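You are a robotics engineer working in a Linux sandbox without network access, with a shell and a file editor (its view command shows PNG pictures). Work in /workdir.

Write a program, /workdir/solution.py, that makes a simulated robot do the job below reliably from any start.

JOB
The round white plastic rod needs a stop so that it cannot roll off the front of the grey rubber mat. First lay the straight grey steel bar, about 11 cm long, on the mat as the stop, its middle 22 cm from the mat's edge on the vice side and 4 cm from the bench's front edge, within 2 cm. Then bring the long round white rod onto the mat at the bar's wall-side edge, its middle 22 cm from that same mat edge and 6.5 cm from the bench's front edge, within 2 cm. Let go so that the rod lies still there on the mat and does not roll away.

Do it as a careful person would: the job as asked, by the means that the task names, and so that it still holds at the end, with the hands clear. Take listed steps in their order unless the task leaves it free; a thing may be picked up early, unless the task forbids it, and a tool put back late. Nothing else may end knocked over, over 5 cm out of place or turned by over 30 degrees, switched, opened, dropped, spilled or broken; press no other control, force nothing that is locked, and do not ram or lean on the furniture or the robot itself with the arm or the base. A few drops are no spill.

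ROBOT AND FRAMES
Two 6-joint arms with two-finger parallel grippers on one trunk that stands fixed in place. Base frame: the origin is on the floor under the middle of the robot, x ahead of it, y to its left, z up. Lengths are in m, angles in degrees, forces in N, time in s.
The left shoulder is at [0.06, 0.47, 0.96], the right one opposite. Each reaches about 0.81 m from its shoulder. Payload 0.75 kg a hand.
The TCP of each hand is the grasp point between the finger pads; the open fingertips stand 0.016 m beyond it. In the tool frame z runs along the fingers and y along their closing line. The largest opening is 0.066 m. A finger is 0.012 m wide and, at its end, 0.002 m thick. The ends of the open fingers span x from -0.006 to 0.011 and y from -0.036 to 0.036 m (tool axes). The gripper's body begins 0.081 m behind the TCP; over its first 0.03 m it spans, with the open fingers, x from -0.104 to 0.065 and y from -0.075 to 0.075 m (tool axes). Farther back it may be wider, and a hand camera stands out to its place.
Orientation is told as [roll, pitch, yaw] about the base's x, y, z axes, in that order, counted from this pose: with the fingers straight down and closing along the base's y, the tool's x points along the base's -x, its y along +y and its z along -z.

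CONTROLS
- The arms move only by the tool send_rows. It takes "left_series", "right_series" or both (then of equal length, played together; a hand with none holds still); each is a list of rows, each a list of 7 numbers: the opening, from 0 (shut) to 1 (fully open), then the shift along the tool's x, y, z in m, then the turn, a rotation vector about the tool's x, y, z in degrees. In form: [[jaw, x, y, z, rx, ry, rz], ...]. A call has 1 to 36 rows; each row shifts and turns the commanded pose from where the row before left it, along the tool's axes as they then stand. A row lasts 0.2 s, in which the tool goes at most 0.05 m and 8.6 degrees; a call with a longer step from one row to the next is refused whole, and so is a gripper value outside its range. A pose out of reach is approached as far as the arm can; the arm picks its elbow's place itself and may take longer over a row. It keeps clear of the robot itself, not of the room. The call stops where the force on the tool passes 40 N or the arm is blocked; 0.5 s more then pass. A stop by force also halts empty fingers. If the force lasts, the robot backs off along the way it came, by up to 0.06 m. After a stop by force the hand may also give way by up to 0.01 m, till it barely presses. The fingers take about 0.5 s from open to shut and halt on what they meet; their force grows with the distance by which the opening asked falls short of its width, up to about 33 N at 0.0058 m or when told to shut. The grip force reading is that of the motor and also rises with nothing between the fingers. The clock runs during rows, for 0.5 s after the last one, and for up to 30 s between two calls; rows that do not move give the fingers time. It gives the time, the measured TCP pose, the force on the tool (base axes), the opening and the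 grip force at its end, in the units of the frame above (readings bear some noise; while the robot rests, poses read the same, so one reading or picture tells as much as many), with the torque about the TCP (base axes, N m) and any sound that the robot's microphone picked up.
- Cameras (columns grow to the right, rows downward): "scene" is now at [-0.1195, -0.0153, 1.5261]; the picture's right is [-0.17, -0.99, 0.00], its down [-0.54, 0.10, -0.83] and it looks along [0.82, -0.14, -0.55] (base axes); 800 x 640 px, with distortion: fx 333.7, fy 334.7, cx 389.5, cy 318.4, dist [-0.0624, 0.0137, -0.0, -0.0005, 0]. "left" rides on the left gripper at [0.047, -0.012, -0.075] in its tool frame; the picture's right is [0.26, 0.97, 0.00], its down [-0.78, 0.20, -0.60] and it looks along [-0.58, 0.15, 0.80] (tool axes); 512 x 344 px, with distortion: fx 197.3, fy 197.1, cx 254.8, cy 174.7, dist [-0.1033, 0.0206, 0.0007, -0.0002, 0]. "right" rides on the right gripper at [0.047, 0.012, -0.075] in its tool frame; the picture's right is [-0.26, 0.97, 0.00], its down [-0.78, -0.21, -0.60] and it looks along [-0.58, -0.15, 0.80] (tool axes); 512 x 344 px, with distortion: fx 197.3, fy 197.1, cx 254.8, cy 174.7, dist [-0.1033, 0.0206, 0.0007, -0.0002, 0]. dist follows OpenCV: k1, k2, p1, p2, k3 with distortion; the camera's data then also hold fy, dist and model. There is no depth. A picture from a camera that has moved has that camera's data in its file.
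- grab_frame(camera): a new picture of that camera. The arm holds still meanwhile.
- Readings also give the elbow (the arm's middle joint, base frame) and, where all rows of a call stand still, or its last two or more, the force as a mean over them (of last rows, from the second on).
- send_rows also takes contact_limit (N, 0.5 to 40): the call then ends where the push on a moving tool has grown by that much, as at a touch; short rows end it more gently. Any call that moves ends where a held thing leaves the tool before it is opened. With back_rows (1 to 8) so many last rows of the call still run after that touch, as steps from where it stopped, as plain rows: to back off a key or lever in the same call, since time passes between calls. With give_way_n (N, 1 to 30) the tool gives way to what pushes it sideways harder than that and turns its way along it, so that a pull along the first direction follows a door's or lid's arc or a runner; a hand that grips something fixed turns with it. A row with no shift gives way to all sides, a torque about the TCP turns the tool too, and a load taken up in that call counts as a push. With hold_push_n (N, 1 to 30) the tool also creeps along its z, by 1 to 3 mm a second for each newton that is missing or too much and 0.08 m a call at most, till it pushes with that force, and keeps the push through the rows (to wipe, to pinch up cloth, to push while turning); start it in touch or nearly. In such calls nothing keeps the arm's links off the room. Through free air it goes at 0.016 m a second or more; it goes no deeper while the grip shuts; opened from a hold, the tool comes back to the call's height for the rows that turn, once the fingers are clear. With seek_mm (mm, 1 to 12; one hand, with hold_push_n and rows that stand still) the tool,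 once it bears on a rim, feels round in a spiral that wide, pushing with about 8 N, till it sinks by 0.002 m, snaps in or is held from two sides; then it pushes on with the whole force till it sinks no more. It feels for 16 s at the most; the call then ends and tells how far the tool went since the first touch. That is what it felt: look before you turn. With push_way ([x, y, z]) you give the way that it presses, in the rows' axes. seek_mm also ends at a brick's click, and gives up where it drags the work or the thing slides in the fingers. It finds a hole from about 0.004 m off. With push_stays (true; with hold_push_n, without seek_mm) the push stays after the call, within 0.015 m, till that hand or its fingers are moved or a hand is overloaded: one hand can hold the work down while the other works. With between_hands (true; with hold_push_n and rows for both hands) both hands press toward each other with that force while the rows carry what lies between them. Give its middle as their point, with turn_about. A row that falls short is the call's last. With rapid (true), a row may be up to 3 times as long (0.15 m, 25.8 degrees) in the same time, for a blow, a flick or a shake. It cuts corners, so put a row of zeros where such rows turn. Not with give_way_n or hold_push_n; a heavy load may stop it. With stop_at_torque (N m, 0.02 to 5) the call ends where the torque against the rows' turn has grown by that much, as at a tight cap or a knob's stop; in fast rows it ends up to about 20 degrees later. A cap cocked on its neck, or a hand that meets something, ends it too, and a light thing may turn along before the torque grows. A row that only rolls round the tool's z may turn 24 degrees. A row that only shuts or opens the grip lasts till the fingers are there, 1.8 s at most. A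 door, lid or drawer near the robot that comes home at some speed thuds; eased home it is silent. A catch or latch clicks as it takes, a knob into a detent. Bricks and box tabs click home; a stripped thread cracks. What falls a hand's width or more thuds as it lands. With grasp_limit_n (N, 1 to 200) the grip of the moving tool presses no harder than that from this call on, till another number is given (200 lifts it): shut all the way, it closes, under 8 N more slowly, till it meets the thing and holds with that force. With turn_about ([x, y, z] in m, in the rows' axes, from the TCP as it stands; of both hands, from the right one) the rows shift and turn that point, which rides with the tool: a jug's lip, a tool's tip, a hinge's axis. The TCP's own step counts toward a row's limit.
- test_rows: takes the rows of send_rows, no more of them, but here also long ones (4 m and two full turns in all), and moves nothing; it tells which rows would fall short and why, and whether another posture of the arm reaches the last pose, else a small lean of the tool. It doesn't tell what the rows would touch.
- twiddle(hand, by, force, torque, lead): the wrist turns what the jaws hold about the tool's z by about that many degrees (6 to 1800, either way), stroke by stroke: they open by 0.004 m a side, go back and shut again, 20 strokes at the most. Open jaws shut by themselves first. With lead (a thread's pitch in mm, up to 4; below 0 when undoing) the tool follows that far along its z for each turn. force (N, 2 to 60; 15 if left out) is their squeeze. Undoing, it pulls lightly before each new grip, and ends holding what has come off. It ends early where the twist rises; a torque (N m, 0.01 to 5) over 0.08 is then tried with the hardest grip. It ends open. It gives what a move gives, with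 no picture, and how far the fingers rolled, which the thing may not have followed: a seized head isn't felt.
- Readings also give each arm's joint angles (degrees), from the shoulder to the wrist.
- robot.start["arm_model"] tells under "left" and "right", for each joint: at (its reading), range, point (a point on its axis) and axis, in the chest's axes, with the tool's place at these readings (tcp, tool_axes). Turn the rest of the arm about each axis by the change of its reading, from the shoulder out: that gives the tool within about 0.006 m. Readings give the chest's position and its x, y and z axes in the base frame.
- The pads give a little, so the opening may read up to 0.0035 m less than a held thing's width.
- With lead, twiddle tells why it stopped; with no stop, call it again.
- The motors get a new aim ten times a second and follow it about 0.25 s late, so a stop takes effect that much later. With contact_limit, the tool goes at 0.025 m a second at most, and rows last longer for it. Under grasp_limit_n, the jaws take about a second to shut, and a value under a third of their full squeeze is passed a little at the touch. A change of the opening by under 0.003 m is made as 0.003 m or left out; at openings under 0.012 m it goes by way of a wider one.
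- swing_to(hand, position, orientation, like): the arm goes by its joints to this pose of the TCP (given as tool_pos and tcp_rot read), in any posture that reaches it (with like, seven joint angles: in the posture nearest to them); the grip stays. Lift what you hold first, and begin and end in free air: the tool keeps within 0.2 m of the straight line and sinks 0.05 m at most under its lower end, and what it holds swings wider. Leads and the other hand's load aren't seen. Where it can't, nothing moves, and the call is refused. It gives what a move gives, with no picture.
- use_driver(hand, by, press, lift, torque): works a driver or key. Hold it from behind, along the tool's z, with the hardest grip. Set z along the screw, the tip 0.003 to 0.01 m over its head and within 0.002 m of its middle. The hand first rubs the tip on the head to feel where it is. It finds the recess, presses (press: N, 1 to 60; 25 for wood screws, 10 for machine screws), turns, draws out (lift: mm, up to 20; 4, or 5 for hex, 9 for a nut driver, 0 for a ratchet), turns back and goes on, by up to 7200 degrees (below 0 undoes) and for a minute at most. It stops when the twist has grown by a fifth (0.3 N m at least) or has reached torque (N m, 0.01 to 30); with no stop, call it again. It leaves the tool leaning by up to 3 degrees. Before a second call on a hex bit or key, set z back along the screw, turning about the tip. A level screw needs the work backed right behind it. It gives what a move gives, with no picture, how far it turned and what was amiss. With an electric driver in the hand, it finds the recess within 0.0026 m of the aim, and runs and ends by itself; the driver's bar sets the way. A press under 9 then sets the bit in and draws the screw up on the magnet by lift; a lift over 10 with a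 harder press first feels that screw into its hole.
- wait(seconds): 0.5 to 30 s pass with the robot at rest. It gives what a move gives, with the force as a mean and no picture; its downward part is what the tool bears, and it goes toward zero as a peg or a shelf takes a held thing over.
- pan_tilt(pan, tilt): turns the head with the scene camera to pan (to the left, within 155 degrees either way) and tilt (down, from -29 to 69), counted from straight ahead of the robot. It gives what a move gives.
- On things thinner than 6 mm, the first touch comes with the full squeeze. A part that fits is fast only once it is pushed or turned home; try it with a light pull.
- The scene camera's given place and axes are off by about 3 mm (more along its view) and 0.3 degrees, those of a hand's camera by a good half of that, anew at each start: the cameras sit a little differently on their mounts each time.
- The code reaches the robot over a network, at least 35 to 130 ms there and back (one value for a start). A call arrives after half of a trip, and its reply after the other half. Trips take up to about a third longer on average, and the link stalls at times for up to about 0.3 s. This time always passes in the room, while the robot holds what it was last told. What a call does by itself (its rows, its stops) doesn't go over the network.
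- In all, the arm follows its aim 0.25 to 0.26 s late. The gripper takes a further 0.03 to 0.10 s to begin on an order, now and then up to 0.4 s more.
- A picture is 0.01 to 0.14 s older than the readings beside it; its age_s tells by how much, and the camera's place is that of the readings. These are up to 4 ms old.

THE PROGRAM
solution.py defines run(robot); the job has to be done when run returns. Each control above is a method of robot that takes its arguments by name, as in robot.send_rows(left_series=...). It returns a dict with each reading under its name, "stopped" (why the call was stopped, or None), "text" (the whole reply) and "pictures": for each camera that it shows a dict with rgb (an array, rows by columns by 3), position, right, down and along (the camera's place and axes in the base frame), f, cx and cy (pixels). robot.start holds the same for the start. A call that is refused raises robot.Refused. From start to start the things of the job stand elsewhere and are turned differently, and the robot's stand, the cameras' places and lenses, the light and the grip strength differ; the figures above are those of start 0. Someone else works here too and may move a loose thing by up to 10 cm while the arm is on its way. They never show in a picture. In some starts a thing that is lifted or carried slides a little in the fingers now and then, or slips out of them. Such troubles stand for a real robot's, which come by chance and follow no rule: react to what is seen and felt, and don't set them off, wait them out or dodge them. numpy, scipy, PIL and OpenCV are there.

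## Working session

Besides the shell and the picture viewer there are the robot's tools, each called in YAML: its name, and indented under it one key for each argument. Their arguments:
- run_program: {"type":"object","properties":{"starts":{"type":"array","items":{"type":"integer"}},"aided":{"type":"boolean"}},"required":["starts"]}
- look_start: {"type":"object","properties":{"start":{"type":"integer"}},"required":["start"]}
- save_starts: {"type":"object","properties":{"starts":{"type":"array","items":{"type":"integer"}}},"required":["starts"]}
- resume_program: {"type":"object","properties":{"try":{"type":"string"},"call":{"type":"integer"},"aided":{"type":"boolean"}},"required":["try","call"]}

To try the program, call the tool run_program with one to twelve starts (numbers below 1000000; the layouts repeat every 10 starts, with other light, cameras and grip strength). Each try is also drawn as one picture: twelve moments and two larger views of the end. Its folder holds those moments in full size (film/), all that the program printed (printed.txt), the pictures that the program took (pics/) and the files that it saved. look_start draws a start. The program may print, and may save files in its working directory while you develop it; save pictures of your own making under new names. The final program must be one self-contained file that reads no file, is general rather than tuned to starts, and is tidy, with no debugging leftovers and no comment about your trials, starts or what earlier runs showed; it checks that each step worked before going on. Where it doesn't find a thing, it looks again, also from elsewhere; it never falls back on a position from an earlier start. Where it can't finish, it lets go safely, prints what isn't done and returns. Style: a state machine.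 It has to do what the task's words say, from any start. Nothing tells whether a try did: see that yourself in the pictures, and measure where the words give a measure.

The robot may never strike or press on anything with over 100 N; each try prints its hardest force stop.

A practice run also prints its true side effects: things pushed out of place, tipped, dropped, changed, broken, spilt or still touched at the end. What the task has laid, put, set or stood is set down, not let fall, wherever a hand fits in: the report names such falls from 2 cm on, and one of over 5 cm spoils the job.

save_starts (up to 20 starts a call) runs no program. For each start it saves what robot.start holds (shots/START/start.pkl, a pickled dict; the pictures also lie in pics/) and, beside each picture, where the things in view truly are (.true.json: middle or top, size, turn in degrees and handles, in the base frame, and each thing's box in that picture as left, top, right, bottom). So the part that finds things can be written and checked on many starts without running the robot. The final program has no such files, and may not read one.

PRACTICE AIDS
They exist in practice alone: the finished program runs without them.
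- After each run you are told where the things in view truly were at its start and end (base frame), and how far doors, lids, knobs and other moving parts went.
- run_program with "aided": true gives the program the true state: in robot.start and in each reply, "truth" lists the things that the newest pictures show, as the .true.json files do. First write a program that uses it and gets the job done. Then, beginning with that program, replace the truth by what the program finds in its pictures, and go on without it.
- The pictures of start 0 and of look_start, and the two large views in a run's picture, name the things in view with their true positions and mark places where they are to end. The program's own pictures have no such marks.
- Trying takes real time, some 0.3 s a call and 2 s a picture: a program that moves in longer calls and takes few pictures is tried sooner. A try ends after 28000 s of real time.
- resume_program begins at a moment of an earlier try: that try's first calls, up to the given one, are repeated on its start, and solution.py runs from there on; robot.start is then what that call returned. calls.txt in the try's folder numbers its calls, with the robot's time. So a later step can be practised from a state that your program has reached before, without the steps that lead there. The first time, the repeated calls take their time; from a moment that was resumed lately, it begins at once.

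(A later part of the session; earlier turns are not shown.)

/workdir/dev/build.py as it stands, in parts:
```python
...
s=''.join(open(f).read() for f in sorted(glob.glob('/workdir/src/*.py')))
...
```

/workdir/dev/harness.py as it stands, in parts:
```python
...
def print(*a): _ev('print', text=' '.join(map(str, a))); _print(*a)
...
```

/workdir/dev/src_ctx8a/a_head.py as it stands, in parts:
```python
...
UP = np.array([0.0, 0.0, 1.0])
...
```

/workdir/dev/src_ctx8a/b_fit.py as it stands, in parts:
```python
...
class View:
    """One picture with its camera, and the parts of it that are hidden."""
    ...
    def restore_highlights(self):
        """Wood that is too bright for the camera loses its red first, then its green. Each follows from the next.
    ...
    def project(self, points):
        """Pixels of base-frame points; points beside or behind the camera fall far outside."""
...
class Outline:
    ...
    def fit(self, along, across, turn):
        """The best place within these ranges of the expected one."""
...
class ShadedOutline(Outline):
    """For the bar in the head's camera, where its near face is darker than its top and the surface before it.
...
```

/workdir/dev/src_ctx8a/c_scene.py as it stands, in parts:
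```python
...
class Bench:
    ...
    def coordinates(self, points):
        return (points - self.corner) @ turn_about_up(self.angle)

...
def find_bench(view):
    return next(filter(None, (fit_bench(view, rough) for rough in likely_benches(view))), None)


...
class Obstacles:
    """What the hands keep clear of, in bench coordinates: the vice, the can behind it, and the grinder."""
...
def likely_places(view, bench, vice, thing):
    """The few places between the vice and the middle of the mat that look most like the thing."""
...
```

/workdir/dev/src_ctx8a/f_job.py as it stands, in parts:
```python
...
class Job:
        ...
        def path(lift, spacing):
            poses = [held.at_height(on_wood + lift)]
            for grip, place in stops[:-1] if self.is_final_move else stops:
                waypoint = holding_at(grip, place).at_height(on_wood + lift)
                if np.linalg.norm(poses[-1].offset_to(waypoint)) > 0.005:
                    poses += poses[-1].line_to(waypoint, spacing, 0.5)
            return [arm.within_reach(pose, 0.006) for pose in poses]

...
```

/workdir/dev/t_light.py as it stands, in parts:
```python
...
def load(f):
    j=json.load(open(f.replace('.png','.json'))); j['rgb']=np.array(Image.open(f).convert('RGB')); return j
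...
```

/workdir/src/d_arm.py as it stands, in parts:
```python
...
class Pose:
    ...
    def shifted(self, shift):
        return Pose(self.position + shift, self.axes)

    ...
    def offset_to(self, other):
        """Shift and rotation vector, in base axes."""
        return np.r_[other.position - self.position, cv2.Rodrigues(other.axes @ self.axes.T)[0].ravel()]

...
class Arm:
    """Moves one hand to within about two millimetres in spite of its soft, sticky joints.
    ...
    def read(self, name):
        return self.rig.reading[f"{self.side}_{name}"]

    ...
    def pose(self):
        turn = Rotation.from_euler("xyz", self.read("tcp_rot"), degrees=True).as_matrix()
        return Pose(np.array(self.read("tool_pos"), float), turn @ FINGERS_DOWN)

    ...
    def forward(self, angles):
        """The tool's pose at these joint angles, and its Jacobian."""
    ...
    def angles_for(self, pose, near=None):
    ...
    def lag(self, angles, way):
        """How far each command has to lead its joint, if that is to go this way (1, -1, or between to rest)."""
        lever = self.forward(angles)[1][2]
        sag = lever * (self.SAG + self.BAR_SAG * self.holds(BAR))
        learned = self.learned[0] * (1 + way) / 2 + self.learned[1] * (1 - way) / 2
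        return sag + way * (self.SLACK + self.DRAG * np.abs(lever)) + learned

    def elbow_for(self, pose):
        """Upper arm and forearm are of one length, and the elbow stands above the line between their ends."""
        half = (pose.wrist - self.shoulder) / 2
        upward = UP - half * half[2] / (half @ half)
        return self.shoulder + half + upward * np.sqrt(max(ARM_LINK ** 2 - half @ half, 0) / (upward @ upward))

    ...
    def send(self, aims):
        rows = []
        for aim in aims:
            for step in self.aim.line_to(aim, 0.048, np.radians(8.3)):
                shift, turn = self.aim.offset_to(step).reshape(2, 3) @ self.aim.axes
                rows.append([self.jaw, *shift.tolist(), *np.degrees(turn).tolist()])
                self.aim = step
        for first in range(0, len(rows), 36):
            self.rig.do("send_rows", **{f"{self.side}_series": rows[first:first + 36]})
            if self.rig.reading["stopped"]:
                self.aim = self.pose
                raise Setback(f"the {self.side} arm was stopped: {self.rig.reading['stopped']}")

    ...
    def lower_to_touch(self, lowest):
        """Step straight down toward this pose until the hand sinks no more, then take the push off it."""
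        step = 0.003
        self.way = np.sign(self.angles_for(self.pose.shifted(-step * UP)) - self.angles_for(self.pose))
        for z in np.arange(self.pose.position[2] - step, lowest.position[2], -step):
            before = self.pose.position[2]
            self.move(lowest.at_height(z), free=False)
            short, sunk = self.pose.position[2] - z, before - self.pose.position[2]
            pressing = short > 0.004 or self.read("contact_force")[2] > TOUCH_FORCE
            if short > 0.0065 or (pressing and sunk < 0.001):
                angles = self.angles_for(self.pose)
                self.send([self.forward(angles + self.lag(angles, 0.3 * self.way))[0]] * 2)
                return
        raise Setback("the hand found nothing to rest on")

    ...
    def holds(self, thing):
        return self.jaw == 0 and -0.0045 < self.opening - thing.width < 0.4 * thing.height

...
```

View /workdir/runs/031_start129/film.png

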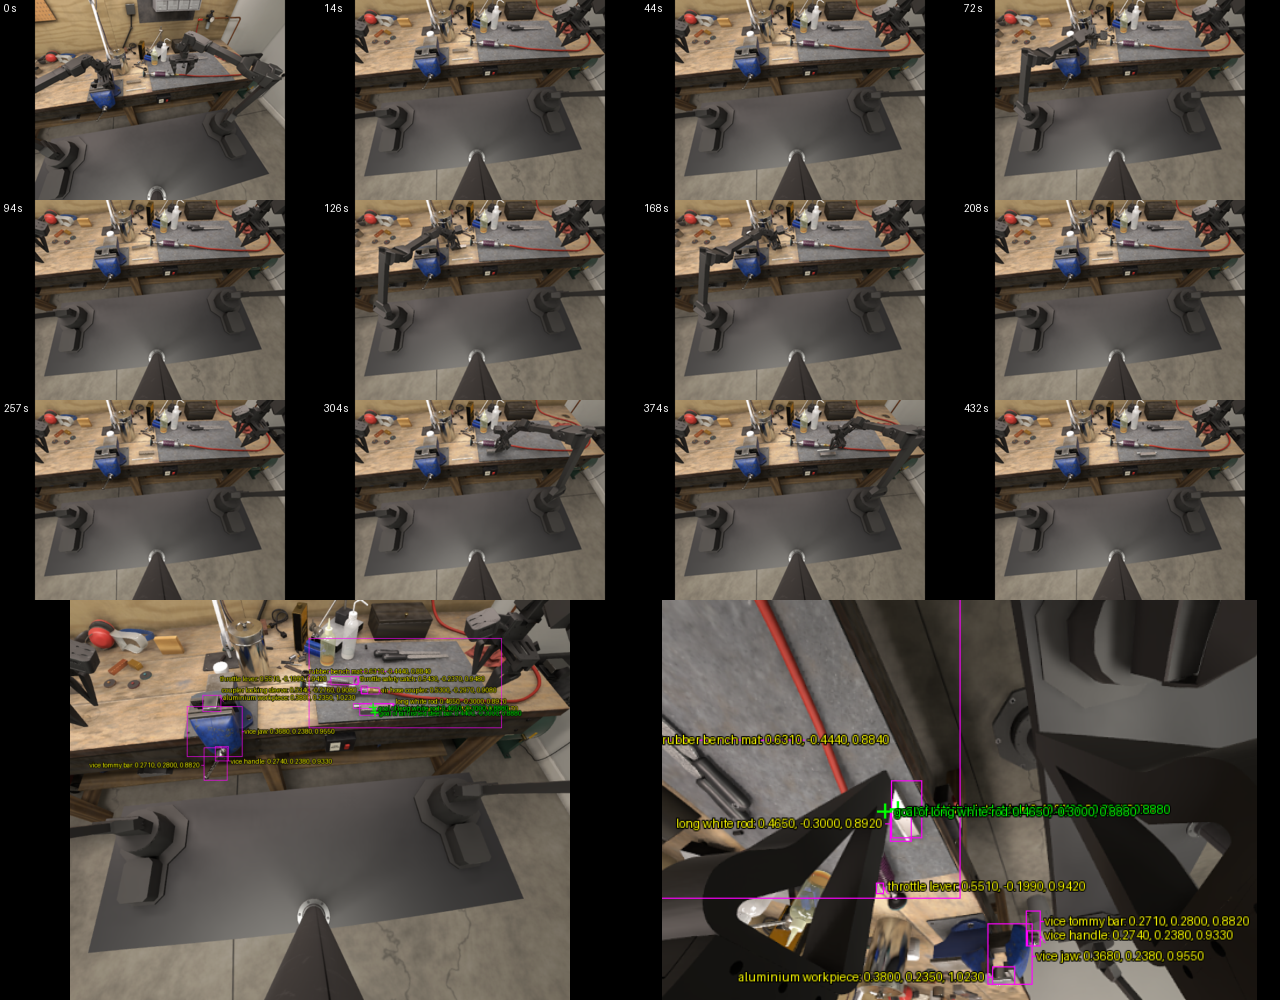

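```bash
cd /workdir && cat dev/build.py | head -70; cat > dev/t_stop.py <<'E'
import sys,pickle,glob,numpy as np,types
sys.path.insert(0,'/workdir')
src=''.join(open('src/%s.py'%n).read() for n in 'a_head b_fit c_scene d_arm e_plan f_job'.split())
S=types.ModuleType('S'); sys.modules['S']=S; exec(src,S.__dict__)
np.set_printoptions(precision=1,suppress=True)
for f in sorted(sum([glob.glob('runs/%s_start*'%a) for a in sys.argv[1:]],[])):
    try: L=pickle.load(open(f+'/log.pkl','rb')); E=pickle.load(open(f+'/ev.pkl','rb'))
    except Exception: continue
    start=next((o for n,k,o in L if 'arm_model' in o),None)
    if start is None: continue
    for i,(n,k,o) in enumerate(L):
        if n=='send_rows' and o.get('stopped'):
            side='left' if 'left_series' in k else 'right'
            rig=types.SimpleNamespace(reading=start); arm=S.Arm(rig,side); rig.reading=o; arm.jaw=k[side+'_series'][-1][0]
            ang=arm.angles_for(arm.pose); way=np.sign(arm.angles_for(arm.pose.shifted(-.003*S.UP))-ang)
            est=arm.pose.offset_to(arm.forward(ang+arm.lag(ang,way))[0])
            nxt=[e for e in E if e['kind']=='move' and e['i']>i and e['free']][:2]
            print(f[5:],i,side[0],'slip' if 'left the tool' in o['stopped'] else 'FORCE','hold' if arm.holds(S.BAR) else '    ','est',est[:3]*1e3,'next err',*[e['err'][:3]*1e3 for e in nxt])
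E
python dev/t_stop.py 015 016 017 018 019 020 021 023 024 025 026 027 028 029 030 031
```

```text
import sys,glob
s=''.join(open(f).read() for f in sorted(glob.glob('/workdir/src/*.py')))
if 'final' not in sys.argv: s+=open('/workdir/dev/harness.py').read()
for x in sys.argv[1:]:
    if x.endswith('.py'): s+=open(x).read()
compile(s,'solution.py','exec'); open('/workdir/solution.py','w').write(s); print(len(s.splitlines()),'lines')
015_start39 321 r slip      est [ 1.8 -0.6  1.8] next err [1.7 0.8 8.9] [-4.9 -2.   4.8]
015_start39 387 r slip      est [ 1.5 -0.1  1.7] next err [2.4 1.3 8.6] [-2.5 -1.5  5.4]
018_start40 30 l slip      est [ 2.2 -0.3  4.3] next err [ 3.2 -0.4 11.3] [-1.4  1.3  7.7]
018_start42 30 l slip      est [ 1.1 -1.5  1.8] next err [ 0.6 -1.1  4. ] [-2.9  0.9  6.3]
018_start42 56 l slip      est [ 1.  -1.6  1.8] next err [ 1.1 -1.1  2.8] [-1.4 -0.2  5.2]
018_start48 91 r slip      est [0.  2.3 5.4] next err [0.3 1.3 8.6] [-1.2 -1.7  5.6]
018_start49 68 r FORCE hold est [ 3.7  1.6 18.2] next err [-0.4  1.5 17.4] [-1.4 -2.7 13.6]
018_start49 103 r FORCE hold est [ 3.6  1.3 18. ] next err [ 1.4  1.  20.5] [-2.5 -3.4 16.6]
019_start49 67 r FORCE hold est [ 3.9  1.7 17.8] next err [ 1.2  2.2 14.5] [-3.5 -3.   9.6]
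019_start49 100 r FORCE hold est [ 1.7  3.5 17.9] next err [ 0.6 -0.5  8.4] [-2.7 -1.4  6.4]
019_start49 136 r FORCE hold est [ 1.8  3.6 18.2] next err [ 2.2  2.7 16.4] [-1.3 -2.7  9.3]
019_start49 166 r FORCE hold est [ 4.   1.6 18.1] next err [ 1.3  0.2 10.2] [-0.2 -2.3  5.6]
019_start49 196 r slip      est [2.3 0.4 6.4] next err [-0.5  0.4  4.3] [-0.9 -1.6  2.5]
019_start54 41 l slip      est [ 0.7 -1.9  3.4] next err [ 0.5 -0.8 12.9] [-2.3  1.5 10.5]
019_start54 112 r slip      est [0.4 2.1 3.8] next err [1.8 1.6 8.6] [-1.5 -0.6  4.6]
019_start58 30 l slip      est [ 2.1 -0.2  4.2] next err [ 0.9 -0.1  9.6] [-1.8  1.7  7.1]
019_start58 58 l slip      est [ 2.2 -0.4  5.7] next err [ 1.2 -0.5 12.9] [-1.8  2.2  8.1]
019_start58 140 r slip      est [0.2 2.2 4.7] next err [ 0.9  1.3 13.6] [-2.8 -1.1  8.5]
020_start49 25 l slip      est [ 0.2 -2.2  6.3] next err [-0.6  0.4 13.8] [-3.6  3.1 10.2]
020_start49 89 r slip      est [2.2 0.2 6.7] next err [ 0.7 -0.3 16.4] [-0.8 -1.6 15.4]
020_start49 119 r FORCE hold est [ 3.9  1.6 18. ] next err [ 1.3  0.5 27.2] [-3.5 -3.6 18.2]
020_start49 151 r FORCE hold est [ 1.8  3.4 18.3] next err [ 1.3  0.  19.9] [-3.2 -2.9 15. ]
020_start49 213 r slip      est [2.2 0.2 6.1] next err [ 0.5  1.2 10.7] [-1.5 -3.   5.8]
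020_start49 244 r slip      est [2.3 0.3 5.9] next err [0.1 0.8 8.2] [-1.1 -2.3  3.8]
020_start49 276 r slip      est [ 2.  -0.1  2.9] next err [ 0.2 -0.2  9. ] [-2.5 -3.4  6.3]
021_start49 65 r FORCE hold est [ 1.7  3.7 17.9] next err [ 1.4  0.5 12. ] [-3.5 -2.   8. ]
021_start49 94 r slip      est [0.2 2.3 6.7] next err [ 0.  -1.8  7.3] [-0.9 -1.8  3.1]
021_start49 124 r FORCE hold est [ 1.8  3.7 17.8] next err [ 2.2  1.7 15. ] [-1.5 -1.5 11.2]
021_start49 156 r slip      est [2.2 0.3 6.2] next err [  1.8   0.5 -24.3] [ 0.8 -0.5 12.5]
021_start49 157 r slip      est [2.2 0.3 6.3] next err [ 0.8 -0.5 12.5] [-2.2 -3.1  9.5]
027_start88 43 l FORCE hold est [ 1.1 -3.6 18.8] next err [ 0.6 -1.9 26. ] [-2.3  3.3 20.5]
028_start82 30 l slip      est [ 1.1 -1.4  1.6] next err [ 1.9 -1.   7.2] [-1.3  0.4  5.7]
028_start82 58 l slip      est [ 1.  -1.6  1.7] next err [0.9 0.  4.9] [-1.4  1.1  5.1]
028_start82 86 l slip      est [ 0.8 -1.8  2.1] next err [-0.4 -0.4  3.9] [-2.1  1.8  7.1]
028_start82 114 l slip      est [ 0.6 -1.8  2.2] next err [ 0.4 -0.7  9.1] [-0.9  1.   7.8]
029_start93 29 l slip      est [1.4 0.2 1.1] next err [ 2.9 -0.8  5.7] [-1.3  0.3  5.1]
029_start95 28 l slip      est [1.6 0.5 2. ] next err [ 1.2 -0.7  5.8] [-2.1  1.9  6.5]
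029_start96 35 l slip      est [-0.2 -2.3  6.9] next err [-2.  -0.7 17.9] [-2.1  3.5 18.8]
029_start97 112 l FORCE      est [ 1.1 -0.3  0.1] next err [4.  0.3 3. ] [-0.1 -0.3  2. ]
029_start97 135 l FORCE      est [ 1.1 -0.3  0.1] next err [ 1.3 -0.1  3. ] [-0.8 -0.1  0.3]
029_start98 31 l slip      est [ 0.5 -1.9  4.4] next err [ 1.7 -0.8 12.2] [-2.2  1.7  7.7]
029_start99 27 l slip      est [ 0.3 -2.1  6. ] next err [ 1.1 -0.2 17.4] [-2.2  2.5 11. ]
029_start99 92 r FORCE hold est [ 1.5  3.5 18. ] next err [ 0.4  0.8 16.6] [-2.9 -2.1 14.3]
030_start100 129 r slip      est [ 2.  -0.2  2.2] next err [ 0.6 -0.2  6.7] [-2.3 -1.8  5.5]
030_start101 28 l slip      est [1.6 0.5 1. ] next err [1.3 0.  5. ] [-1.1 -0.3  2.3]
030_start104 121 r slip      est [0.  2.3 5.1] next err [ 0.5  2.2 13.3] [ 0.5 -0.4  9.1]
030_start105 29 l slip      est [1.6 0.5 2. ] next err [ 1.6 -0.9  5.9] [-1.3  2.2  5.1]
031_start114 29 l slip      est [2.  0.3 3.6] next err [ 0.4  1.  10. ] [-1.3  0.6  8.4]
031_start114 58 l slip      est [2.  0.  3.6] next err [ 1.2  0.1 10.9] [-1.9  0.5  5.9]
031_start114 83 l slip      est [ 0.8 -1.9  3.6] next err [0.7 0.1 5.1] [-0.6  1.3  6.4]
031_start118 69 r slip      est [2.1 0.4 5.8] next err [1.7 1.6 9.6] [-0.4 -0.7  7.1]
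031_start119 42 r slip      est [2.2 0.2 6.4] next err [ 1.5  1.  16. ] [-1.7 -1.9 11.5]
031_start129 69 l FORCE hold est [ 4.1 -1.  18.9] next err [ 2.5 -0.6 19.4] [-3.3  3.1 14.2]
031_start129 147 r FORCE hold est [ 1.9  3.6 17.3] next err [ 2.2  2.4 17.6] [-1.6 -3.2 13.3]
```

```bash
cd /workdir && python - <<'E'
p='src/d_arm.py'; s=open(p).read()
def sub(a,b):
    global s
    assert s.count(a)==1,a; s=s.replace(a,b)
sub('''    def elbow_for(self, pose):
''','''    def sinking_way(self):
        return np.sign(self.angles_for(self.pose.shifted(-0.003 * UP)) - self.angles_for(self.pose))

    def resting_aim(self, way):
        """The command under which the hand stays where it is, its joints having come there this way."""
        angles = self.angles_for(self.pose)
        return self.forward(angles + self.lag(angles, way))[0]

    def elbow_for(self, pose):
''')
sub('''            if self.rig.reading["stopped"]:
                self.aim = self.pose
''','''            if self.rig.reading["stopped"]:  # The command is now the pose at the stop, and the arm has sagged from it.
                self.aim = self.resting_aim(self.sinking_way())
''')
sub('''        self.way = np.sign(self.angles_for(self.pose.shifted(-step * UP)) - self.angles_for(self.pose))
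''','''        self.way = self.sinking_way()
''')
sub('''                angles = self.angles_for(self.pose)
                self.send([self.forward(angles + self.lag(angles, 0.3 * self.way))[0]] * 2)
''','''                self.send([self.resting_aim(0.3 * self.way)] * 2)
''')
open(p,'w').write(s)
E
awk 'length>120' src/*.py; python dev/build.py && cp -r src dev/src_ctx8b
```

```text
1542 lines
```

run_program:
  starts: [129,139,149,134,136,138]

```text
start 129: the program ran to its end; ended at 389 s after 254 calls; force stops 2, the hardest at 40 N; side effects: none; picture: runs/032_start129/film.png
truly, at the start (base frame, m): tarnished steel bar middle [0.528, 0.048, 0.889], turned -90.0 degrees; rubber bench mat top [0.475, -0.36, 0.888], turned -90.0 degrees; long white rod middle [0.447, 0.036, 0.884], turned -90.0 degrees; aluminium workpiece middle [0.38, 0.235, 1.023], turned -90.0 degrees; vice jaw middle [0.368, 0.238, 0.955], slid to -0.0004 (shut -0.036, open 0.07); vice handle middle [0.274, 0.238, 0.933], turned to -39.4 degrees (shut 0.0, open 360.0); vice tommy bar middle [0.271, 0.28, 0.882], slid to -0.0 (shut 0.0, open 0.132); throttle safety catch middle [0.543, -0.237, 0.948], turned to -0.0 degrees (shut 0.0, open 65.0); throttle lever middle [0.551, -0.199, 0.942], turned to -0.0 degrees (shut 0.0, open 10.0); air hose coupler middle [0.53, -0.297, 0.908], turned -12.0 degrees; coupler locking sleeve middle [0.534, -0.276, 0.908], slid to -0.0 (shut 0.0, open 0.005); air die grinder middle [0.552, -0.193, 0.912], turned -12.0 degrees; fine buffing disc middle [0.585, -0.043, 0.909], turned -12.0 degrees; rag can lid middle [0.7, 0.14, 1.064], turned -90.0 degrees; lamp power switch middle [0.379, -0.2, 0.767], turned to 14.0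 degrees (shut -14.0, open 14.0); grinder spindle middle [0.581, -0.064, 0.909], turned to 0.0 degrees (shut 0.0, open 360.0)
truly, at the end (base frame, m): tarnished steel bar middle [0.44, -0.301, 0.897], turned -92.0 degrees; rubber bench mat top [0.475, -0.36, 0.888], turned -90.0 degrees; long white rod middle [0.458, -0.302, 0.892], turned -93.0 degrees; aluminium workpiece middle [0.38, 0.235, 1.023], turned -90.0 degrees; vice jaw middle [0.368, 0.238, 0.955], slid to -0.0004 (shut -0.036, open 0.07); vice handle middle [0.274, 0.238, 0.933], turned to -39.4 degrees (shut 0.0, open 360.0); vice tommy bar middle [0.271, 0.28, 0.882], slid to -0.0 (shut 0.0, open 0.132); air hose coupler middle [0.53, -0.297, 0.908], turned -12.0 degrees; coupler locking sleeve middle [0.534, -0.276, 0.908], slid to -0.0 (shut 0.0, open 0.005); throttle safety catch middle [0.543, -0.237, 0.948], turned to -0.0 degrees (shut 0.0, open 65.0); throttle lever middle [0.551, -0.199, 0.942], turned to -0.0 degrees (shut 0.0, open 10.0); rubber bench mat middle [0.631, -0.444, 0.884], turned -91.0 degrees
truly, parts that move: vice jaw slides from -36 (shut) to 70 (open) mm: -0.4 at the start, -0.4 to -0.4 on the way, -0.4 at the end; vice handle turns from 0 (shut) to 360 (open) degrees: -39.4 at the start, -39.4 to -39.4 on the way, -39.4 at the end; vice tommy bar slides from 0 (shut) to 132 (open) mm: -0 at the start, -0 to -0 on the way, -0 at the end; throttle safety catch turns from 0 (shut) to 65 (open) degrees: -0 at the start, -0 to -0 on the way, -0 at the end; throttle lever turns from 0 (shut) to 10 (open) degrees: -0 at the start, -0 to -0 on the way, -0 at the end; coupler locking sleeve slides from 0 (shut) to 5 (open) mm: -0 at the start, -0 to -0 on the way, -0 at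 the end; lamp power switch turns from -14 (shut) to 14 (open) degrees: 14 at the start, 14 to 14 on the way, 14 at the end; grinder spindle turns from 0 (shut) to 360 (open) degrees: 0 at the start, 0 to 0 on the way, 0 at the end
APPROACH: the hand's camera does not find the steel bar where it was
CARRY: the right arm was stopped: stopped in row 4 (right hand): the force on the tool passed its limit at 40 N (the readings are from after the stop); the commanded pose is now the measured one
CARRY: the right arm was stopped: stopped in row 3 (right hand): the force on the tool passed its limit at 40 N (the readings are from after the stop); the commanded pose is now the measured one
Done: the bar lies on the mat as the stop, and the rod lies still at its wall side.

start 139: the program ran to its end; ended at 319 s after 214 calls; force stops 0; side effects: none; picture: runs/032_start139/film.png
truly, at the start (base frame, m): tarnished steel bar middle [0.528, 0.048, 0.889], turned -90.0 degrees; rubber bench mat top [0.475, -0.36, 0.888], turned -90.0 degrees; long white rod middle [0.447, 0.036, 0.884], turned -90.0 degrees; aluminium workpiece middle [0.38, 0.237, 1.024], turned -90.0 degrees; vice jaw middle [0.368, 0.237, 0.955], slid to -0.0004 (shut -0.036, open 0.07); vice handle middle [0.274, 0.238, 0.933], turned to -39.0 degrees (shut 0.0, open 360.0); vice tommy bar middle [0.271, 0.279, 0.881], slid to -0.0 (shut 0.0, open 0.132); throttle safety catch middle [0.543, -0.237, 0.948], turned to -0.0 degrees (shut 0.0, open 65.0); throttle lever middle [0.551, -0.199, 0.942], turned to -0.0 degrees (shut 0.0, open 10.0); coupler locking sleeve middle [0.534, -0.276, 0.908], slid to -0.0 (shut 0.0, open 0.005); air hose coupler middle [0.53, -0.297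, 0.908], turned -12.0 degrees; rag can lid middle [0.7, 0.139, 1.064], turned -90.0 degrees; air die grinder middle [0.552, -0.194, 0.912], turned -12.0 degrees; fine buffing disc middle [0.585, -0.043, 0.909], turned -12.0 degrees; stainless rag can middle [0.7, 0.139, 0.971], turned -90.0 degrees; chalk jar lid middle [0.693, 0.271, 0.933], turned -90.0 degrees
truly, at the end (base frame, m): tarnished steel bar middle [0.446, -0.305, 0.897], turned -92.0 degrees; rubber bench mat top [0.475, -0.36, 0.888], turned -90.0 degrees; long white rod middle [0.469, -0.304, 0.892], turned -92.0 degrees; aluminium workpiece middle [0.38, 0.237, 1.024], turned -90.0 degrees; vice jaw middle [0.368, 0.237, 0.955], slid to -0.0004 (shut -0.036, open 0.07); vice handle middle [0.274, 0.238, 0.933], turned to -38.4 degrees (shut 0.0, open 360.0); vice tommy bar middle [0.271, 0.279, 0.881], slid to -0.0 (shut 0.0, open 0.132); air hose coupler middle [0.53, -0.297, 0.908], turned -12.0 degrees; coupler locking sleeve middle [0.534, -0.276, 0.908], slid to -0.0 (shut 0.0, open 0.005); throttle safety catch middle [0.543, -0.237, 0.948], turned to -0.0 degrees (shut 0.0, open 65.0); throttle lever middle [0.551, -0.199, 0.942], turned to -0.0 degrees (shut 0.0, open 10.0); rubber bench mat middle [0.63, -0.445, 0.884], turned -91.0 degrees
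truly, parts that move: vice jaw slides from -36 (shut) to 70 (open) mm: -0.4 at the start, -0.4 to -0.4 on the way, -0.4 at the end; vice handle turns from 0 (shut) to 360 (open) degrees: -39 at the start, -39 to -38.4 on the way, -38.4 at the end; vice tommy bar slides from 0 (shut) to 132 (open) mm: -0 at the start, -0 to -0 on the way, -0 at the end; throttle safety catch turns from 0 (shut) to 65 (open) degrees: -0 at the start, -0 to -0 on the way, -0 at the end; throttle lever turns from 0 (shut) to 10 (open) degrees: -0 at the start, -0 to -0 on the way, -0 at the end; coupler locking sleeve slides from 0 (shut) to 5 (open) mm: -0 at the start, -0 to -0 on the way, -0 at the end; lamp power switch turns from -14 (shut) to 14 (open) degrees: 14 at the start, 14 to 14 on the way, 14 at the end; grinder spindle turns from 0 (shut) to 360 (open) degrees: 0 at the start, 0 to 0 on the way, 0 at the end
APPROACH: the steel bar is no longer where it was
Done: the bar lies on the mat as the stop, and the rod lies still at its wall side.

start 149: the program ran to its end; ended at 473 s after 318 calls; force stops 2, the hardest at 40 N; side effects: none; picture: runs/032_start149/film.png
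truly, at the start (base frame, m): tarnished steel bar middle [0.528, 0.048, 0.889], turned -90.0 degrees; rubber bench mat top [0.475, -0.36, 0.888], turned -90.0 degrees; long white rod middle [0.447, 0.036, 0.884], turned -90.0 degrees; aluminium workpiece middle [0.38, 0.237, 1.024], turned -92.0 degrees; vice jaw middle [0.368, 0.238, 0.955], slid to -0.0004 (shut -0.036, open 0.07); vice handle middle [0.274, 0.238, 0.933], turned to -39.4 degrees (shut 0.0, open 360.0); vice tommy bar middle [0.271, 0.28, 0.882], slid to -0.0 (shut 0.0, open 0.132); throttle safety catch middle [0.543, -0.237, 0.948], turned to -0.0 degrees (shut 0.0, open 65.0); air hose coupler middle [0.53, -0.297, 0.908], turned -12.0 degrees; throttle lever middle [0.551, -0.199, 0.942], turned to -0.0 degrees (shut 0.0, open 10.0); coupler locking sleeve middle [0.534, -0.276, 0.908], slid to -0.0 (shut 0.0, open 0.005); rag can lid middle [0.7, 0.14, 1.064], turned -90.0 degrees; fine buffing disc middle [0.585, -0.043, 0.909], turned -12.0 degrees; stainless rag can middle [0.7, 0.14, 0.971], turned -90.0 degrees; chalk jar lid middle [0.693, 0.271, 0.933], turned -90.0 degrees; grinder spindle middle [0.581, -0.064, 0.909], turned to 0.0 degrees (shut 0.0, open 360.0)
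truly, at the end (base frame, m): tarnished steel bar middle [0.448, -0.303, 0.897], turned -92.0 degrees; rubber bench mat top [0.475, -0.36, 0.888], turned -90.0 degrees; long white rod middle [0.473, -0.302, 0.892], turned -91.0 degrees; aluminium workpiece middle [0.38, 0.237, 1.024], turned -92.0 degrees; vice jaw middle [0.368, 0.238, 0.955], slid to -0.0003 (shut -0.036, open 0.07); vice handle middle [0.274, 0.238, 0.933], turned to -31.4 degrees (shut 0.0, open 360.0); vice tommy bar middle [0.271, 0.272, 0.876], slid to -0.0 (shut 0.0, open 0.132); air hose coupler middle [0.53, -0.297, 0.908], turned -12.0 degrees; coupler locking sleeve middle [0.534, -0.276, 0.908], slid to -0.0 (shut 0.0, open 0.005); throttle safety catch middle [0.543, -0.237, 0.948], turned to -0.0 degrees (shut 0.0, open 65.0); throttle lever middle [0.551, -0.199, 0.942], turned to -0.0 degrees (shut 0.0, open 10.0); rubber bench mat middle [0.631, -0.444, 0.884], turned -91.0 degrees
truly, parts that move: vice jaw slides from -36 (shut) to 70 (open) mm: -0.4 at the start, -0.4 to -0.3 on the way, -0.3 at the end; vice handle turns from 0 (shut) to 360 (open) degrees: -39.4 at the start, -39.4 to -31.4 on the way, -31.4 at the end; vice tommy bar slides from 0 (shut) to 132 (open) mm: -0 at the start, -0 to -0 on the way, -0 at the end; throttle safety catch turns from 0 (shut) to 65 (open) degrees: -0 at the start, -0 to -0 on the way, -0 at the end; throttle lever turns from 0 (shut) to 10 (open) degrees: -0 at the start, -0 to -0 on the way, -0 at the end; coupler locking sleeve slides from 0 (shut) to 5 (open) mm: -0 at the start, -0 to -0 on the way, -0 at the end; grinder spindle turns from 0 (shut) to 360 (open) degrees: 0 at the start, 0 to 0 on the way, 0 at the end; lamp power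 switch turns from -14 (shut) to 14 (open) degrees: 14 at the start, 14 to 14 on the way, 14 at the end
CARRY: the left arm was stopped: stopped in row 7 (left hand): the held thing left the tool; the commanded pose is now the measured one
CARRY: the right arm was stopped: stopped in row 2 (right hand): the force on the tool passed its limit at 40 N (the readings are from after the stop); the commanded pose is now the measured one
CARRY: the right arm was stopped: stopped in row 2 (right hand): the force on the tool passed its limit at 40 N (the readings are from after the stop); the commanded pose is now the measured one
CARRY: the right arm was stopped: stopped in row 5 (right hand): the held thing left the tool; the commanded pose is now the measured one
CARRY: the right arm was stopped: stopped in row 4 (right hand): the held thing left the tool; the commanded pose is now the measured one
Done: the bar lies on the mat as the stop, and the rod lies still at its wall side.

start 134: the program ran to its end; ended at 147 s after 74 calls; force stops 0; side effects: none; picture: runs/032_start134/film.png
truly, at the start (base frame, m): tarnished steel bar middle [0.526, 0.238, 0.889], turned -90.0 degrees; rubber bench mat top [0.475, -0.16, 0.888], turned -90.0 degrees; long white rod middle [0.433, 0.232, 0.884], turned -90.0 degrees; throttle safety catch middle [0.543, -0.037, 0.948], turned to -0.0 degrees (shut 0.0, open 65.0); air hose coupler middle [0.53, -0.097, 0.908], turned -12.0 degrees; coupler locking sleeve middle [0.534, -0.076, 0.908], slid to -0.0 (shut 0.0, open 0.005); throttle lever middle [0.551, 0.001, 0.942], turned to -0.0 degrees (shut 0.0, open 10.0); lamp power switch middle [0.379, 0.0, 0.767], turned to 14.0 degrees (shut -14.0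, open 14.0); vice tommy bar middle [0.271, 0.48, 0.882], slid to -0.0 (shut 0.0, open 0.132); air die grinder middle [0.552, 0.007, 0.912], turned -12.0 degrees; aluminium workpiece middle [0.38, 0.435, 1.023], turned -90.0 degrees; vice handle middle [0.274, 0.438, 0.933], turned to -39.4 degrees (shut 0.0, open 360.0); vice jaw middle [0.368, 0.438, 0.955], slid to -0.0004 (shut -0.036, open 0.07); grinder spindle middle [0.581, 0.136, 0.909], turned to 0.0 degrees (shut 0.0, open 360.0); fine buffing disc middle [0.585, 0.157, 0.909], turned -12.0 degrees; rubber bench mat middle [0.631, -0.244, 0.884], turned -91.0 degrees
truly, at the end (base frame, m): tarnished steel bar middle [0.606, 0.268, 0.889], turned -90.0 degrees; rubber bench mat top [0.475, -0.16, 0.888], turned -90.0 degrees; long white rod middle [0.433, 0.232, 0.884], turned -90.0 degrees; aluminium workpiece middle [0.38, 0.435, 1.023], turned -90.0 degrees; vice jaw middle [0.368, 0.438, 0.955], slid to -0.0004 (shut -0.036, open 0.07); vice handle middle [0.274, 0.438, 0.933], turned to -39.4 degrees (shut 0.0, open 360.0); vice tommy bar middle [0.271, 0.48, 0.882], slid to -0.0 (shut 0.0, open 0.132); rag can lid middle [0.7, 0.34, 1.064], turned -90.0 degrees
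truly, parts that move: throttle safety catch turns from 0 (shut) to 65 (open) degrees: -0 at the start, -0 to -0 on the way, -0 at the end; coupler locking sleeve slides from 0 (shut) to 5 (open) mm: -0 at the start, -0 to -0 on the way, -0 at the end; throttle lever turns from 0 (shut) to 10 (open) degrees: -0 at the start, -0 to -0 on the way, -0 at the end; lamp power switch turns from -14 (shut) to 14 (open) degrees: 14 at the start, 14 to 14 on the way, 14 at the end; vice tommy bar slides from 0 (shut) to 132 (open) mm: -0 at the start, -0 to -0 on the way, -0 at the end; vice handle turns from 0 (shut) to 360 (open) degrees: -39.4 at the start, -39.4 to -39.4 on the way, -39.4 at the end; vice jaw slides from -36 (shut) to 70 (open) mm: -0.4 at the start, -0.4 to -0.4 on the way, -0.4 at the end; grinder spindle turns from 0 (shut) to 360 (open) degrees: 0 at the start, 0 to 0 on the way, 0 at the end
CARRY: the left arm was stopped: stopped in row 5 (left hand): the held thing left the tool; the commanded pose is now the measured one
APPROACH: the hand's camera does not find the steel bar where it was
Not done: laying the steel bar and the white rod (the steel bar is not found).

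start 136: the program ran to its end; ended at 309 s after 195 calls; force stops 0; side effects: none; picture: runs/032_start136/film.png
truly, at the start (base frame, m): tarnished steel bar middle [0.51, 0.093, 0.889], turned -90.0 degrees; rubber bench mat top [0.475, -0.26, 0.888], turned -90.0 degrees; long white rod middle [0.445, 0.113, 0.884], turned -90.0 degrees; throttle safety catch middle [0.543, -0.137, 0.948], turned to -0.0 degrees (shut 0.0, open 65.0); air hose coupler middle [0.53, -0.197, 0.908], turned -12.0 degrees; aluminium workpiece middle [0.38, 0.335, 1.023], turned -90.0 degrees; coupler locking sleeve middle [0.534, -0.176, 0.908], slid to -0.0 (shut 0.0, open 0.005); throttle lever middle [0.551, -0.099, 0.942], turned to -0.0 degrees (shut 0.0, open 10.0); vice handle middle [0.274, 0.338, 0.933], turned to -39.4 degrees (shut 0.0, open 360.0); vice jaw middle [0.368, 0.337, 0.955], slid to -0.0004 (shut -0.036, open 0.07); air die grinder middle [0.552, -0.094, 0.912], turned -12.0 degrees; lamp power switch middle [0.379, -0.1, 0.767], turned to 14.0 degrees (shut -14.0, open 14.0); grinder spindle middle [0.581, 0.036, 0.909], turned to 0.0 degrees (shut 0.0, open 360.0); fine buffing disc middle [0.585, 0.057, 0.909], turned -12.0 degrees; vice tommy bar middle [0.272, 0.38, 0.882], slid to -0.0 (shut 0.0, open 0.132); rubber bench mat middle [0.63, -0.345, 0.884], turned -91.0 degrees
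truly, at the end (base frame, m): tarnished steel bar middle [0.441, -0.201, 0.897], turned -90.0 degrees; rubber bench mat top [0.475, -0.26, 0.888], turned -90.0 degrees; long white rod middle [0.462, -0.202, 0.892], turned -90.0 degrees; aluminium workpiece middle [0.38, 0.335, 1.023], turned -90.0 degrees; vice jaw middle [0.368, 0.337, 0.955], slid to -0.0004 (shut -0.036, open 0.07); vice handle middle [0.274, 0.338, 0.933], turned to -39.4 degrees (shut 0.0, open 360.0); vice tommy bar middle [0.272, 0.38, 0.882], slid to -0.0 (shut 0.0, open 0.132); air hose coupler middle [0.53, -0.197, 0.908], turned -12.0 degrees
truly, parts that move: throttle safety catch turns from 0 (shut) to 65 (open) degrees: -0 at the start, -0 to -0 on the way, -0 at the end; coupler locking sleeve slides from 0 (shut) to 5 (open) mm: -0 at the start, -0 to -0 on the way, -0 at the end; throttle lever turns from 0 (shut) to 10 (open) degrees: -0 at the start, -0 to -0 on the way, -0 at the end; vice handle turns from 0 (shut) to 360 (open) degrees: -39.4 at the start, -39.4 to -39.4 on the way, -39.4 at the end; vice jaw slides from -36 (shut) to 70 (open) mm: -0.4 at the start, -0.4 to -0.4 on the way, -0.4 at the end; lamp power switch turns from -14 (shut) to 14 (open) degrees: 14 at the start, 14 to 14 on the way, 14 at the end; grinder spindle turns from 0 (shut) to 360 (open) degrees: 0 at the start, 0 to 0 on the way, 0 at the end; vice tommy bar slides from 0 (shut) to 132 (open) mm: -0 at the start, -0 to -0 on the way, -0 at the end
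CARRY: the left arm was stopped: stopped in row 6 (left hand): the held thing left the tool; the commanded pose is now the measured one
Done: the bar lies on the mat as the stop, and the rod lies still at its wall side.

start 138: the program ran to its end; ended at 290 s after 197 calls; force stops 1, the hardest at 40 N; side effects: none; picture: runs/032_start138/film.png
truly, at the start (base frame, m): tarnished steel bar middle [0.45, 0.152, 0.889], turned -90.0 degrees; rubber bench mat top [0.475, -0.26, 0.888], turned -90.0 degrees; long white rod middle [0.42, 0.109, 0.884], turned -90.0 degrees; air hose coupler middle [0.53, -0.197, 0.908], turned -12.0 degrees; throttle safety catch middle [0.543, -0.137, 0.948], turned to -0.0 degrees (shut 0.0, open 65.0); coupler locking sleeve middle [0.534, -0.176, 0.908], slid to -0.0 (shut 0.0, open 0.005); aluminium workpiece middle [0.38, 0.335, 1.023], turned -90.0 degrees; throttle lever middle [0.551, -0.099, 0.942], turned to -0.0 degrees (shut 0.0, open 10.0); vice jaw middle [0.368, 0.337, 0.955], slid to -0.0004 (shut -0.036, open 0.07); vice handle middle [0.274, 0.338, 0.933], turned to -39.4 degrees (shut 0.0, open 360.0); air die grinder middle [0.552, -0.094, 0.912], turned -12.0 degrees; fine buffing disc middle [0.585, 0.057, 0.909], turned -12.0 degrees; grinder spindle middle [0.581, 0.036, 0.909], turned to 0.0 degrees (shut 0.0, open 360.0); lamp power switch middle [0.379, -0.1, 0.767], turned to 14.0 degrees (shut -14.0, open 14.0); vice tommy bar middle [0.272, 0.38, 0.882], slid to -0.0 (shut 0.0, open 0.132); rubber bench mat middle [0.63, -0.345, 0.884], turned -91.0 degrees
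truly, at the end (base frame, m): tarnished steel bar middle [0.441, -0.201, 0.897], turned -90.0 degrees; rubber bench mat top [0.475, -0.26, 0.888], turned -90.0 degrees; long white rod middle [0.462, -0.2, 0.892], turned -90.0 degrees; aluminium workpiece middle [0.38, 0.335, 1.023], turned -90.0 degrees; vice jaw middle [0.368, 0.337, 0.955], slid to -0.0004 (shut -0.036, open 0.07); vice handle middle [0.274, 0.338, 0.933], turned to -39.4 degrees (shut 0.0, open 360.0); vice tommy bar middle [0.272, 0.38, 0.882], slid to -0.0 (shut 0.0, open 0.132); air hose coupler middle [0.53, -0.197, 0.908], turned -12.0 degrees
truly, parts that move: throttle safety catch turns from 0 (shut) to 65 (open) degrees: -0 at the start, -0 to -0 on the way, -0 at the end; coupler locking sleeve slides from 0 (shut) to 5 (open) mm: -0 at the start, -0 to -0 on the way, -0 at the end; throttle lever turns from 0 (shut) to 10 (open) degrees: -0 at the start, -0 to -0 on the way, -0 at the end; vice jaw slides from -36 (shut) to 70 (open) mm: -0.4 at the start, -0.4 to -0.4 on the way, -0.4 at the end; vice handle turns from 0 (shut) to 360 (open) degrees: -39.4 at the start, -39.4 to -39.4 on the way, -39.4 at the end; grinder spindle turns from 0 (shut) to 360 (open) degrees: 0 at the start, 0 to 0 on the way, 0 at the end; lamp power switch turns from -14 (shut) to 14 (open) degrees: 14 at the start, 14 to 14 on the way, 14 at the end; vice tommy bar slides from 0 (shut) to 132 (open) mm: -0 at the start, -0 to -0 on the way, -0 at the end
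CARRY: the left arm was stopped: stopped in row 4 (left hand): the force on the tool passed its limit at 40 N (the readings are from after the stop); the commanded pose is now the measured one
Done: the bar lies on the mat as the stop, and the rod lies still at its wall side.
```

```bash
cd /workdir && python dev/rep.py runs/032_start134 2>&1 | cut -c1-200; ls runs/032_start134/pics; cat runs/032_start134/calls.txt | cut -c1-100 | sed -n 36,80p
```

```text
10   survey [ -0.1  -3.0] | bar [126.2 121.9] -90.3 s1.44 | rod [ 36.5 119.4] -89.7 s1.64
10   >> steel bar left off 0.00 lean 26 tilt 0 -3 to [ 0.034 -0.125]
13   fit bar 0.62 [ -3.7   1.1   0.6   0.1  -1.6  -0.2] at [124.9 115.3] -89.7 
16   fit bar 0.62 [  0.5  -1.5   0.0   0.1  -0.3  -0.0] at [126.4 115.8] -89.7 
18   fit bar 0.61 [ -0.4   0.1  -0.2   0.6  -0.7   0.5] at [126.4 115.4] -89.8 
28   >> CARRY: the left arm was stopped: stopped in row 5 (left hand): the held thing left the tool; the commanded pose is now the measured one
34   survey [ -0.1  -3.0] | bar [127.4 123.2] -89.5 s1.41 | rod [ 36.5 119.3] -89.7 s1.65
34   >> steel bar left off 0.00 lean 26 tilt 0 -3 to [ 0.034 -0.125]
37   fit bar 0.66 [ -0.9   1.0   0.2   0.5   0.3  -0.3] at [126.2 119.3] -89.3 
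40   fit bar -0.11 [-39.8 -12.4  -4.7   7.1  -2.9  -3.0] at [139.1  79.6] -94.0 
40   >> APPROACH: the hand's camera does not find the steel bar where it was
50   survey [  1.3  -5.0] | bar None | rod [ 36.0 120.4] -89.9 s1.63
53   fit rod 0.68 [ -1.5   7.7   0.4   0.6   1.3  -0.0] at [ 29.5 113.8] -89.6 
53   fit bar 0.34 [-45.6  26.2   0.6  -1.4   1.0   0.4] at [ 11.1  69.7] -89.4 
56   fit rod 0.69 [ -2.1   8.0   0.4   1.0   1.5   0.0] at [ 29.3 113.3] -89.5 
56   fit bar 0.53 [ 31.4  69.1  -0.7  -5.6  -3.7   1.5] at [ 12.1 146.4] -90.6 
59   fit bar 0.59 [ 32.9 -40.9   0.4  -0.2  -1.8  -1.2] at [202.1 148.0] -89.6 
62   fit bar 0.27 [ -4.4 -90.2  -2.5  -2.3  -0.6  -0.8] at [171.5  -9.3] -92.5 
65   fit bar 0.40 [-79.2 -47.3 -16.2   1.4   2.3   2.1] at [128.8 -204.1] -106.1 
71   fit bar 0.42 [-47.2  51.7 -13.2   1.5   2.2   2.5] at [133.1 -197.7] -103.1 
74   >> Not done: laying the steel bar and the white rod (the steel bar is not found).
calls 75 time 147.3
000_left.json
000_left.png
000_right.json
000_right.png
000_scene.json
000_scene.png
010_scene.json
010_scene.png
012_scene.json
012_scene.png
016_left.json
016_left.png
020_left.json
020_left.png
022_left.json
022_left.png
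042_scene.json
042_scene.png
046_left.json
046_left.png
050_left.json
050_left.png
057_scene.json
057_scene.png
060_scene.json
060_scene.png
063_scene.json
063_scene.png
067_left.json
067_left.png
071_left.json
071_left.png
075_left.json
075_left.png
079_left.json
079_left.png
082_left.json
082_left.png
090_right.json
090_right.png
36 69.5 s send_rows
37 69.7 s grab_frame
38 71.3 s send_rows
39 73.5 s send_rows
40 73.6 s grab_frame
41 75.9 s send_rows
42 78.3 s send_rows
43 81.0 s send_rows
44 81.8 s swing_to
45 82.9 s pan_tilt
46 83.0 s grab_frame
47 89.2 s pan_tilt
48 89.3 s grab_frame
49 94.9 s pan_tilt
50 95.0 s grab_frame
51 102.3 s send_rows
52 104.1 s send_rows
53 104.4 s grab_frame
54 107.7 s send_rows
55 109.6 s send_rows
56 109.7 s grab_frame
57 113.3 s send_rows
58 115.4 s send_rows
59 115.6 s grab_frame
60 119.5 s send_rows
61 121.5 s send_rows
62 121.6 s grab_frame
63 125.7 s send_rows
64 127.5 s send_rows
65 127.6 s grab_frame
66 131.4 s send_rows
67 134.8 s send_rows
68 135.7 s swing_to
69 138.5 s send_rows
70 140.3 s send_rows
71 140.4 s grab_frame
72 143.8 s send_rows
73 146.5 s send_rows
74 147.3 s swing_to
```

View /workdir/runs/032_start134/film.png

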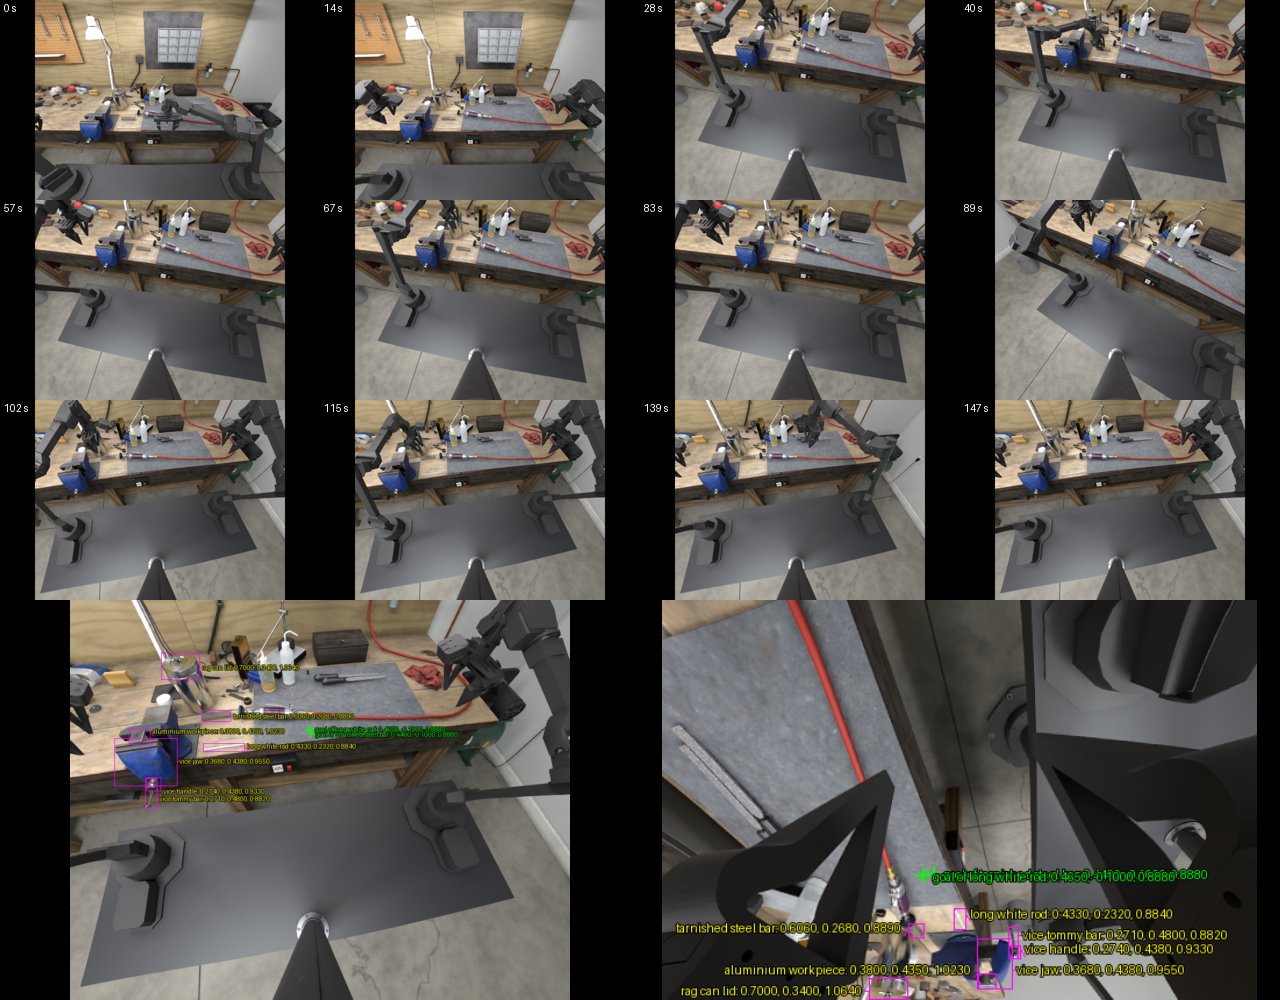

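```bash
cd /workdir && cat > dev/t_miss.py <<'E'
import sys,pickle,numpy as np,types,cv2
src=''.join(open('src/%s.py'%n).read() for n in 'a_head b_fit c_scene d_arm e_plan f_job'.split())
S=types.ModuleType('S'); sys.modules['S']=S; exec(src,S.__dict__)
np.set_printoptions(precision=1,suppress=True)
f=sys.argv[1]; L=pickle.load(open(f+'/log.pkl','rb')); T=np.array([float(sys.argv[2]),float(sys.argv[3]),.889])
ims=[]
for i in map(int,sys.argv[4:]):
    pic=L[i][2]['pictures']['scene']; v=S.View(pic).restore_highlights(); b=S.find_bench(v); ob=S.Obstacles(v,b)
    print(i,'vice',ob.vice,'true',b.coordinates(T)*1e3)
    for g in S.likely_places(v,b,ob.vice,S.BAR):
        p=S.ShadedOutline(v,S.BAR,g,S.LYING).fit(.02,.018,.55)
        print('   ',b.coordinates(g.middle)[:2]*1e3,'%.0f'%np.degrees(g.angle),'%.2f'%g.score,'->',b.coordinates(p.middle)[:2]*1e3,'%.0f'%np.degrees(p.angle),'%.2f'%p.score,'sum %.2f'%(p.score+g.score))
    c=v.project(T[None])[0].astype(int); ims.append(cv2.resize(pic['rgb'][max(c[1]-50,0):max(c[1]-50,0)+100,c[0]-65:c[0]+65],None,fx=4,fy=4,interpolation=cv2.INTER_CUBIC))
cv2.imwrite('pics/miss.png',np.hstack(ims)[...,::-1])
E
python dev/t_miss.py runs/032_start134 .606 .268 46 48 50
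```

```text
46 vice 0.22600000000000015 true [206. 151. 889.]
    [211.6 112.2] 160 0.45 -> [221.  111.7] 146 0.09 sum 0.54
    [193.4 -16.6] 144 0.38 -> [188.3   7.7] 182 0.38 sum 0.77
    [177.5 168. ] 76 0.35 -> [204.3 152.3] 90 0.48 sum 0.83
    [37.1 96.3] 82 0.34 -> [38.  94.4] 84 0.23 sum 0.57
48 vice 0.22400000000000014 true [207.9 149.3 889. ]
    [210.6 112.2] 162 0.47 -> [217.8 107.5] 150 0.08 sum 0.55
    [195.  -17.8] 144 0.37 -> [189.3   7. ] 179 0.37 sum 0.74
    [178.4 164.6] 78 0.34 -> [196.6 151. ] 104 0.37 sum 0.71
    [37.1 96.3] 82 0.33 -> [37.2 93.8] 85 0.22 sum 0.55
50 vice 0.22600000000000015 true [204.8 152.8 889. ]
    [208.6 115.5] 160 0.45 -> [218.3 106.7] 153 0.11 sum 0.56
    [194.5 -17.1] 142 0.38 -> [187.6   7.6] 181 0.38 sum 0.76
    [178. 170.] 76 0.36 -> [197.5 150.9] 103 0.37 sum 0.73
    [35.4 98.5] 82 0.35 -> [38.1 96.6] 85 0.22 sum 0.57
```

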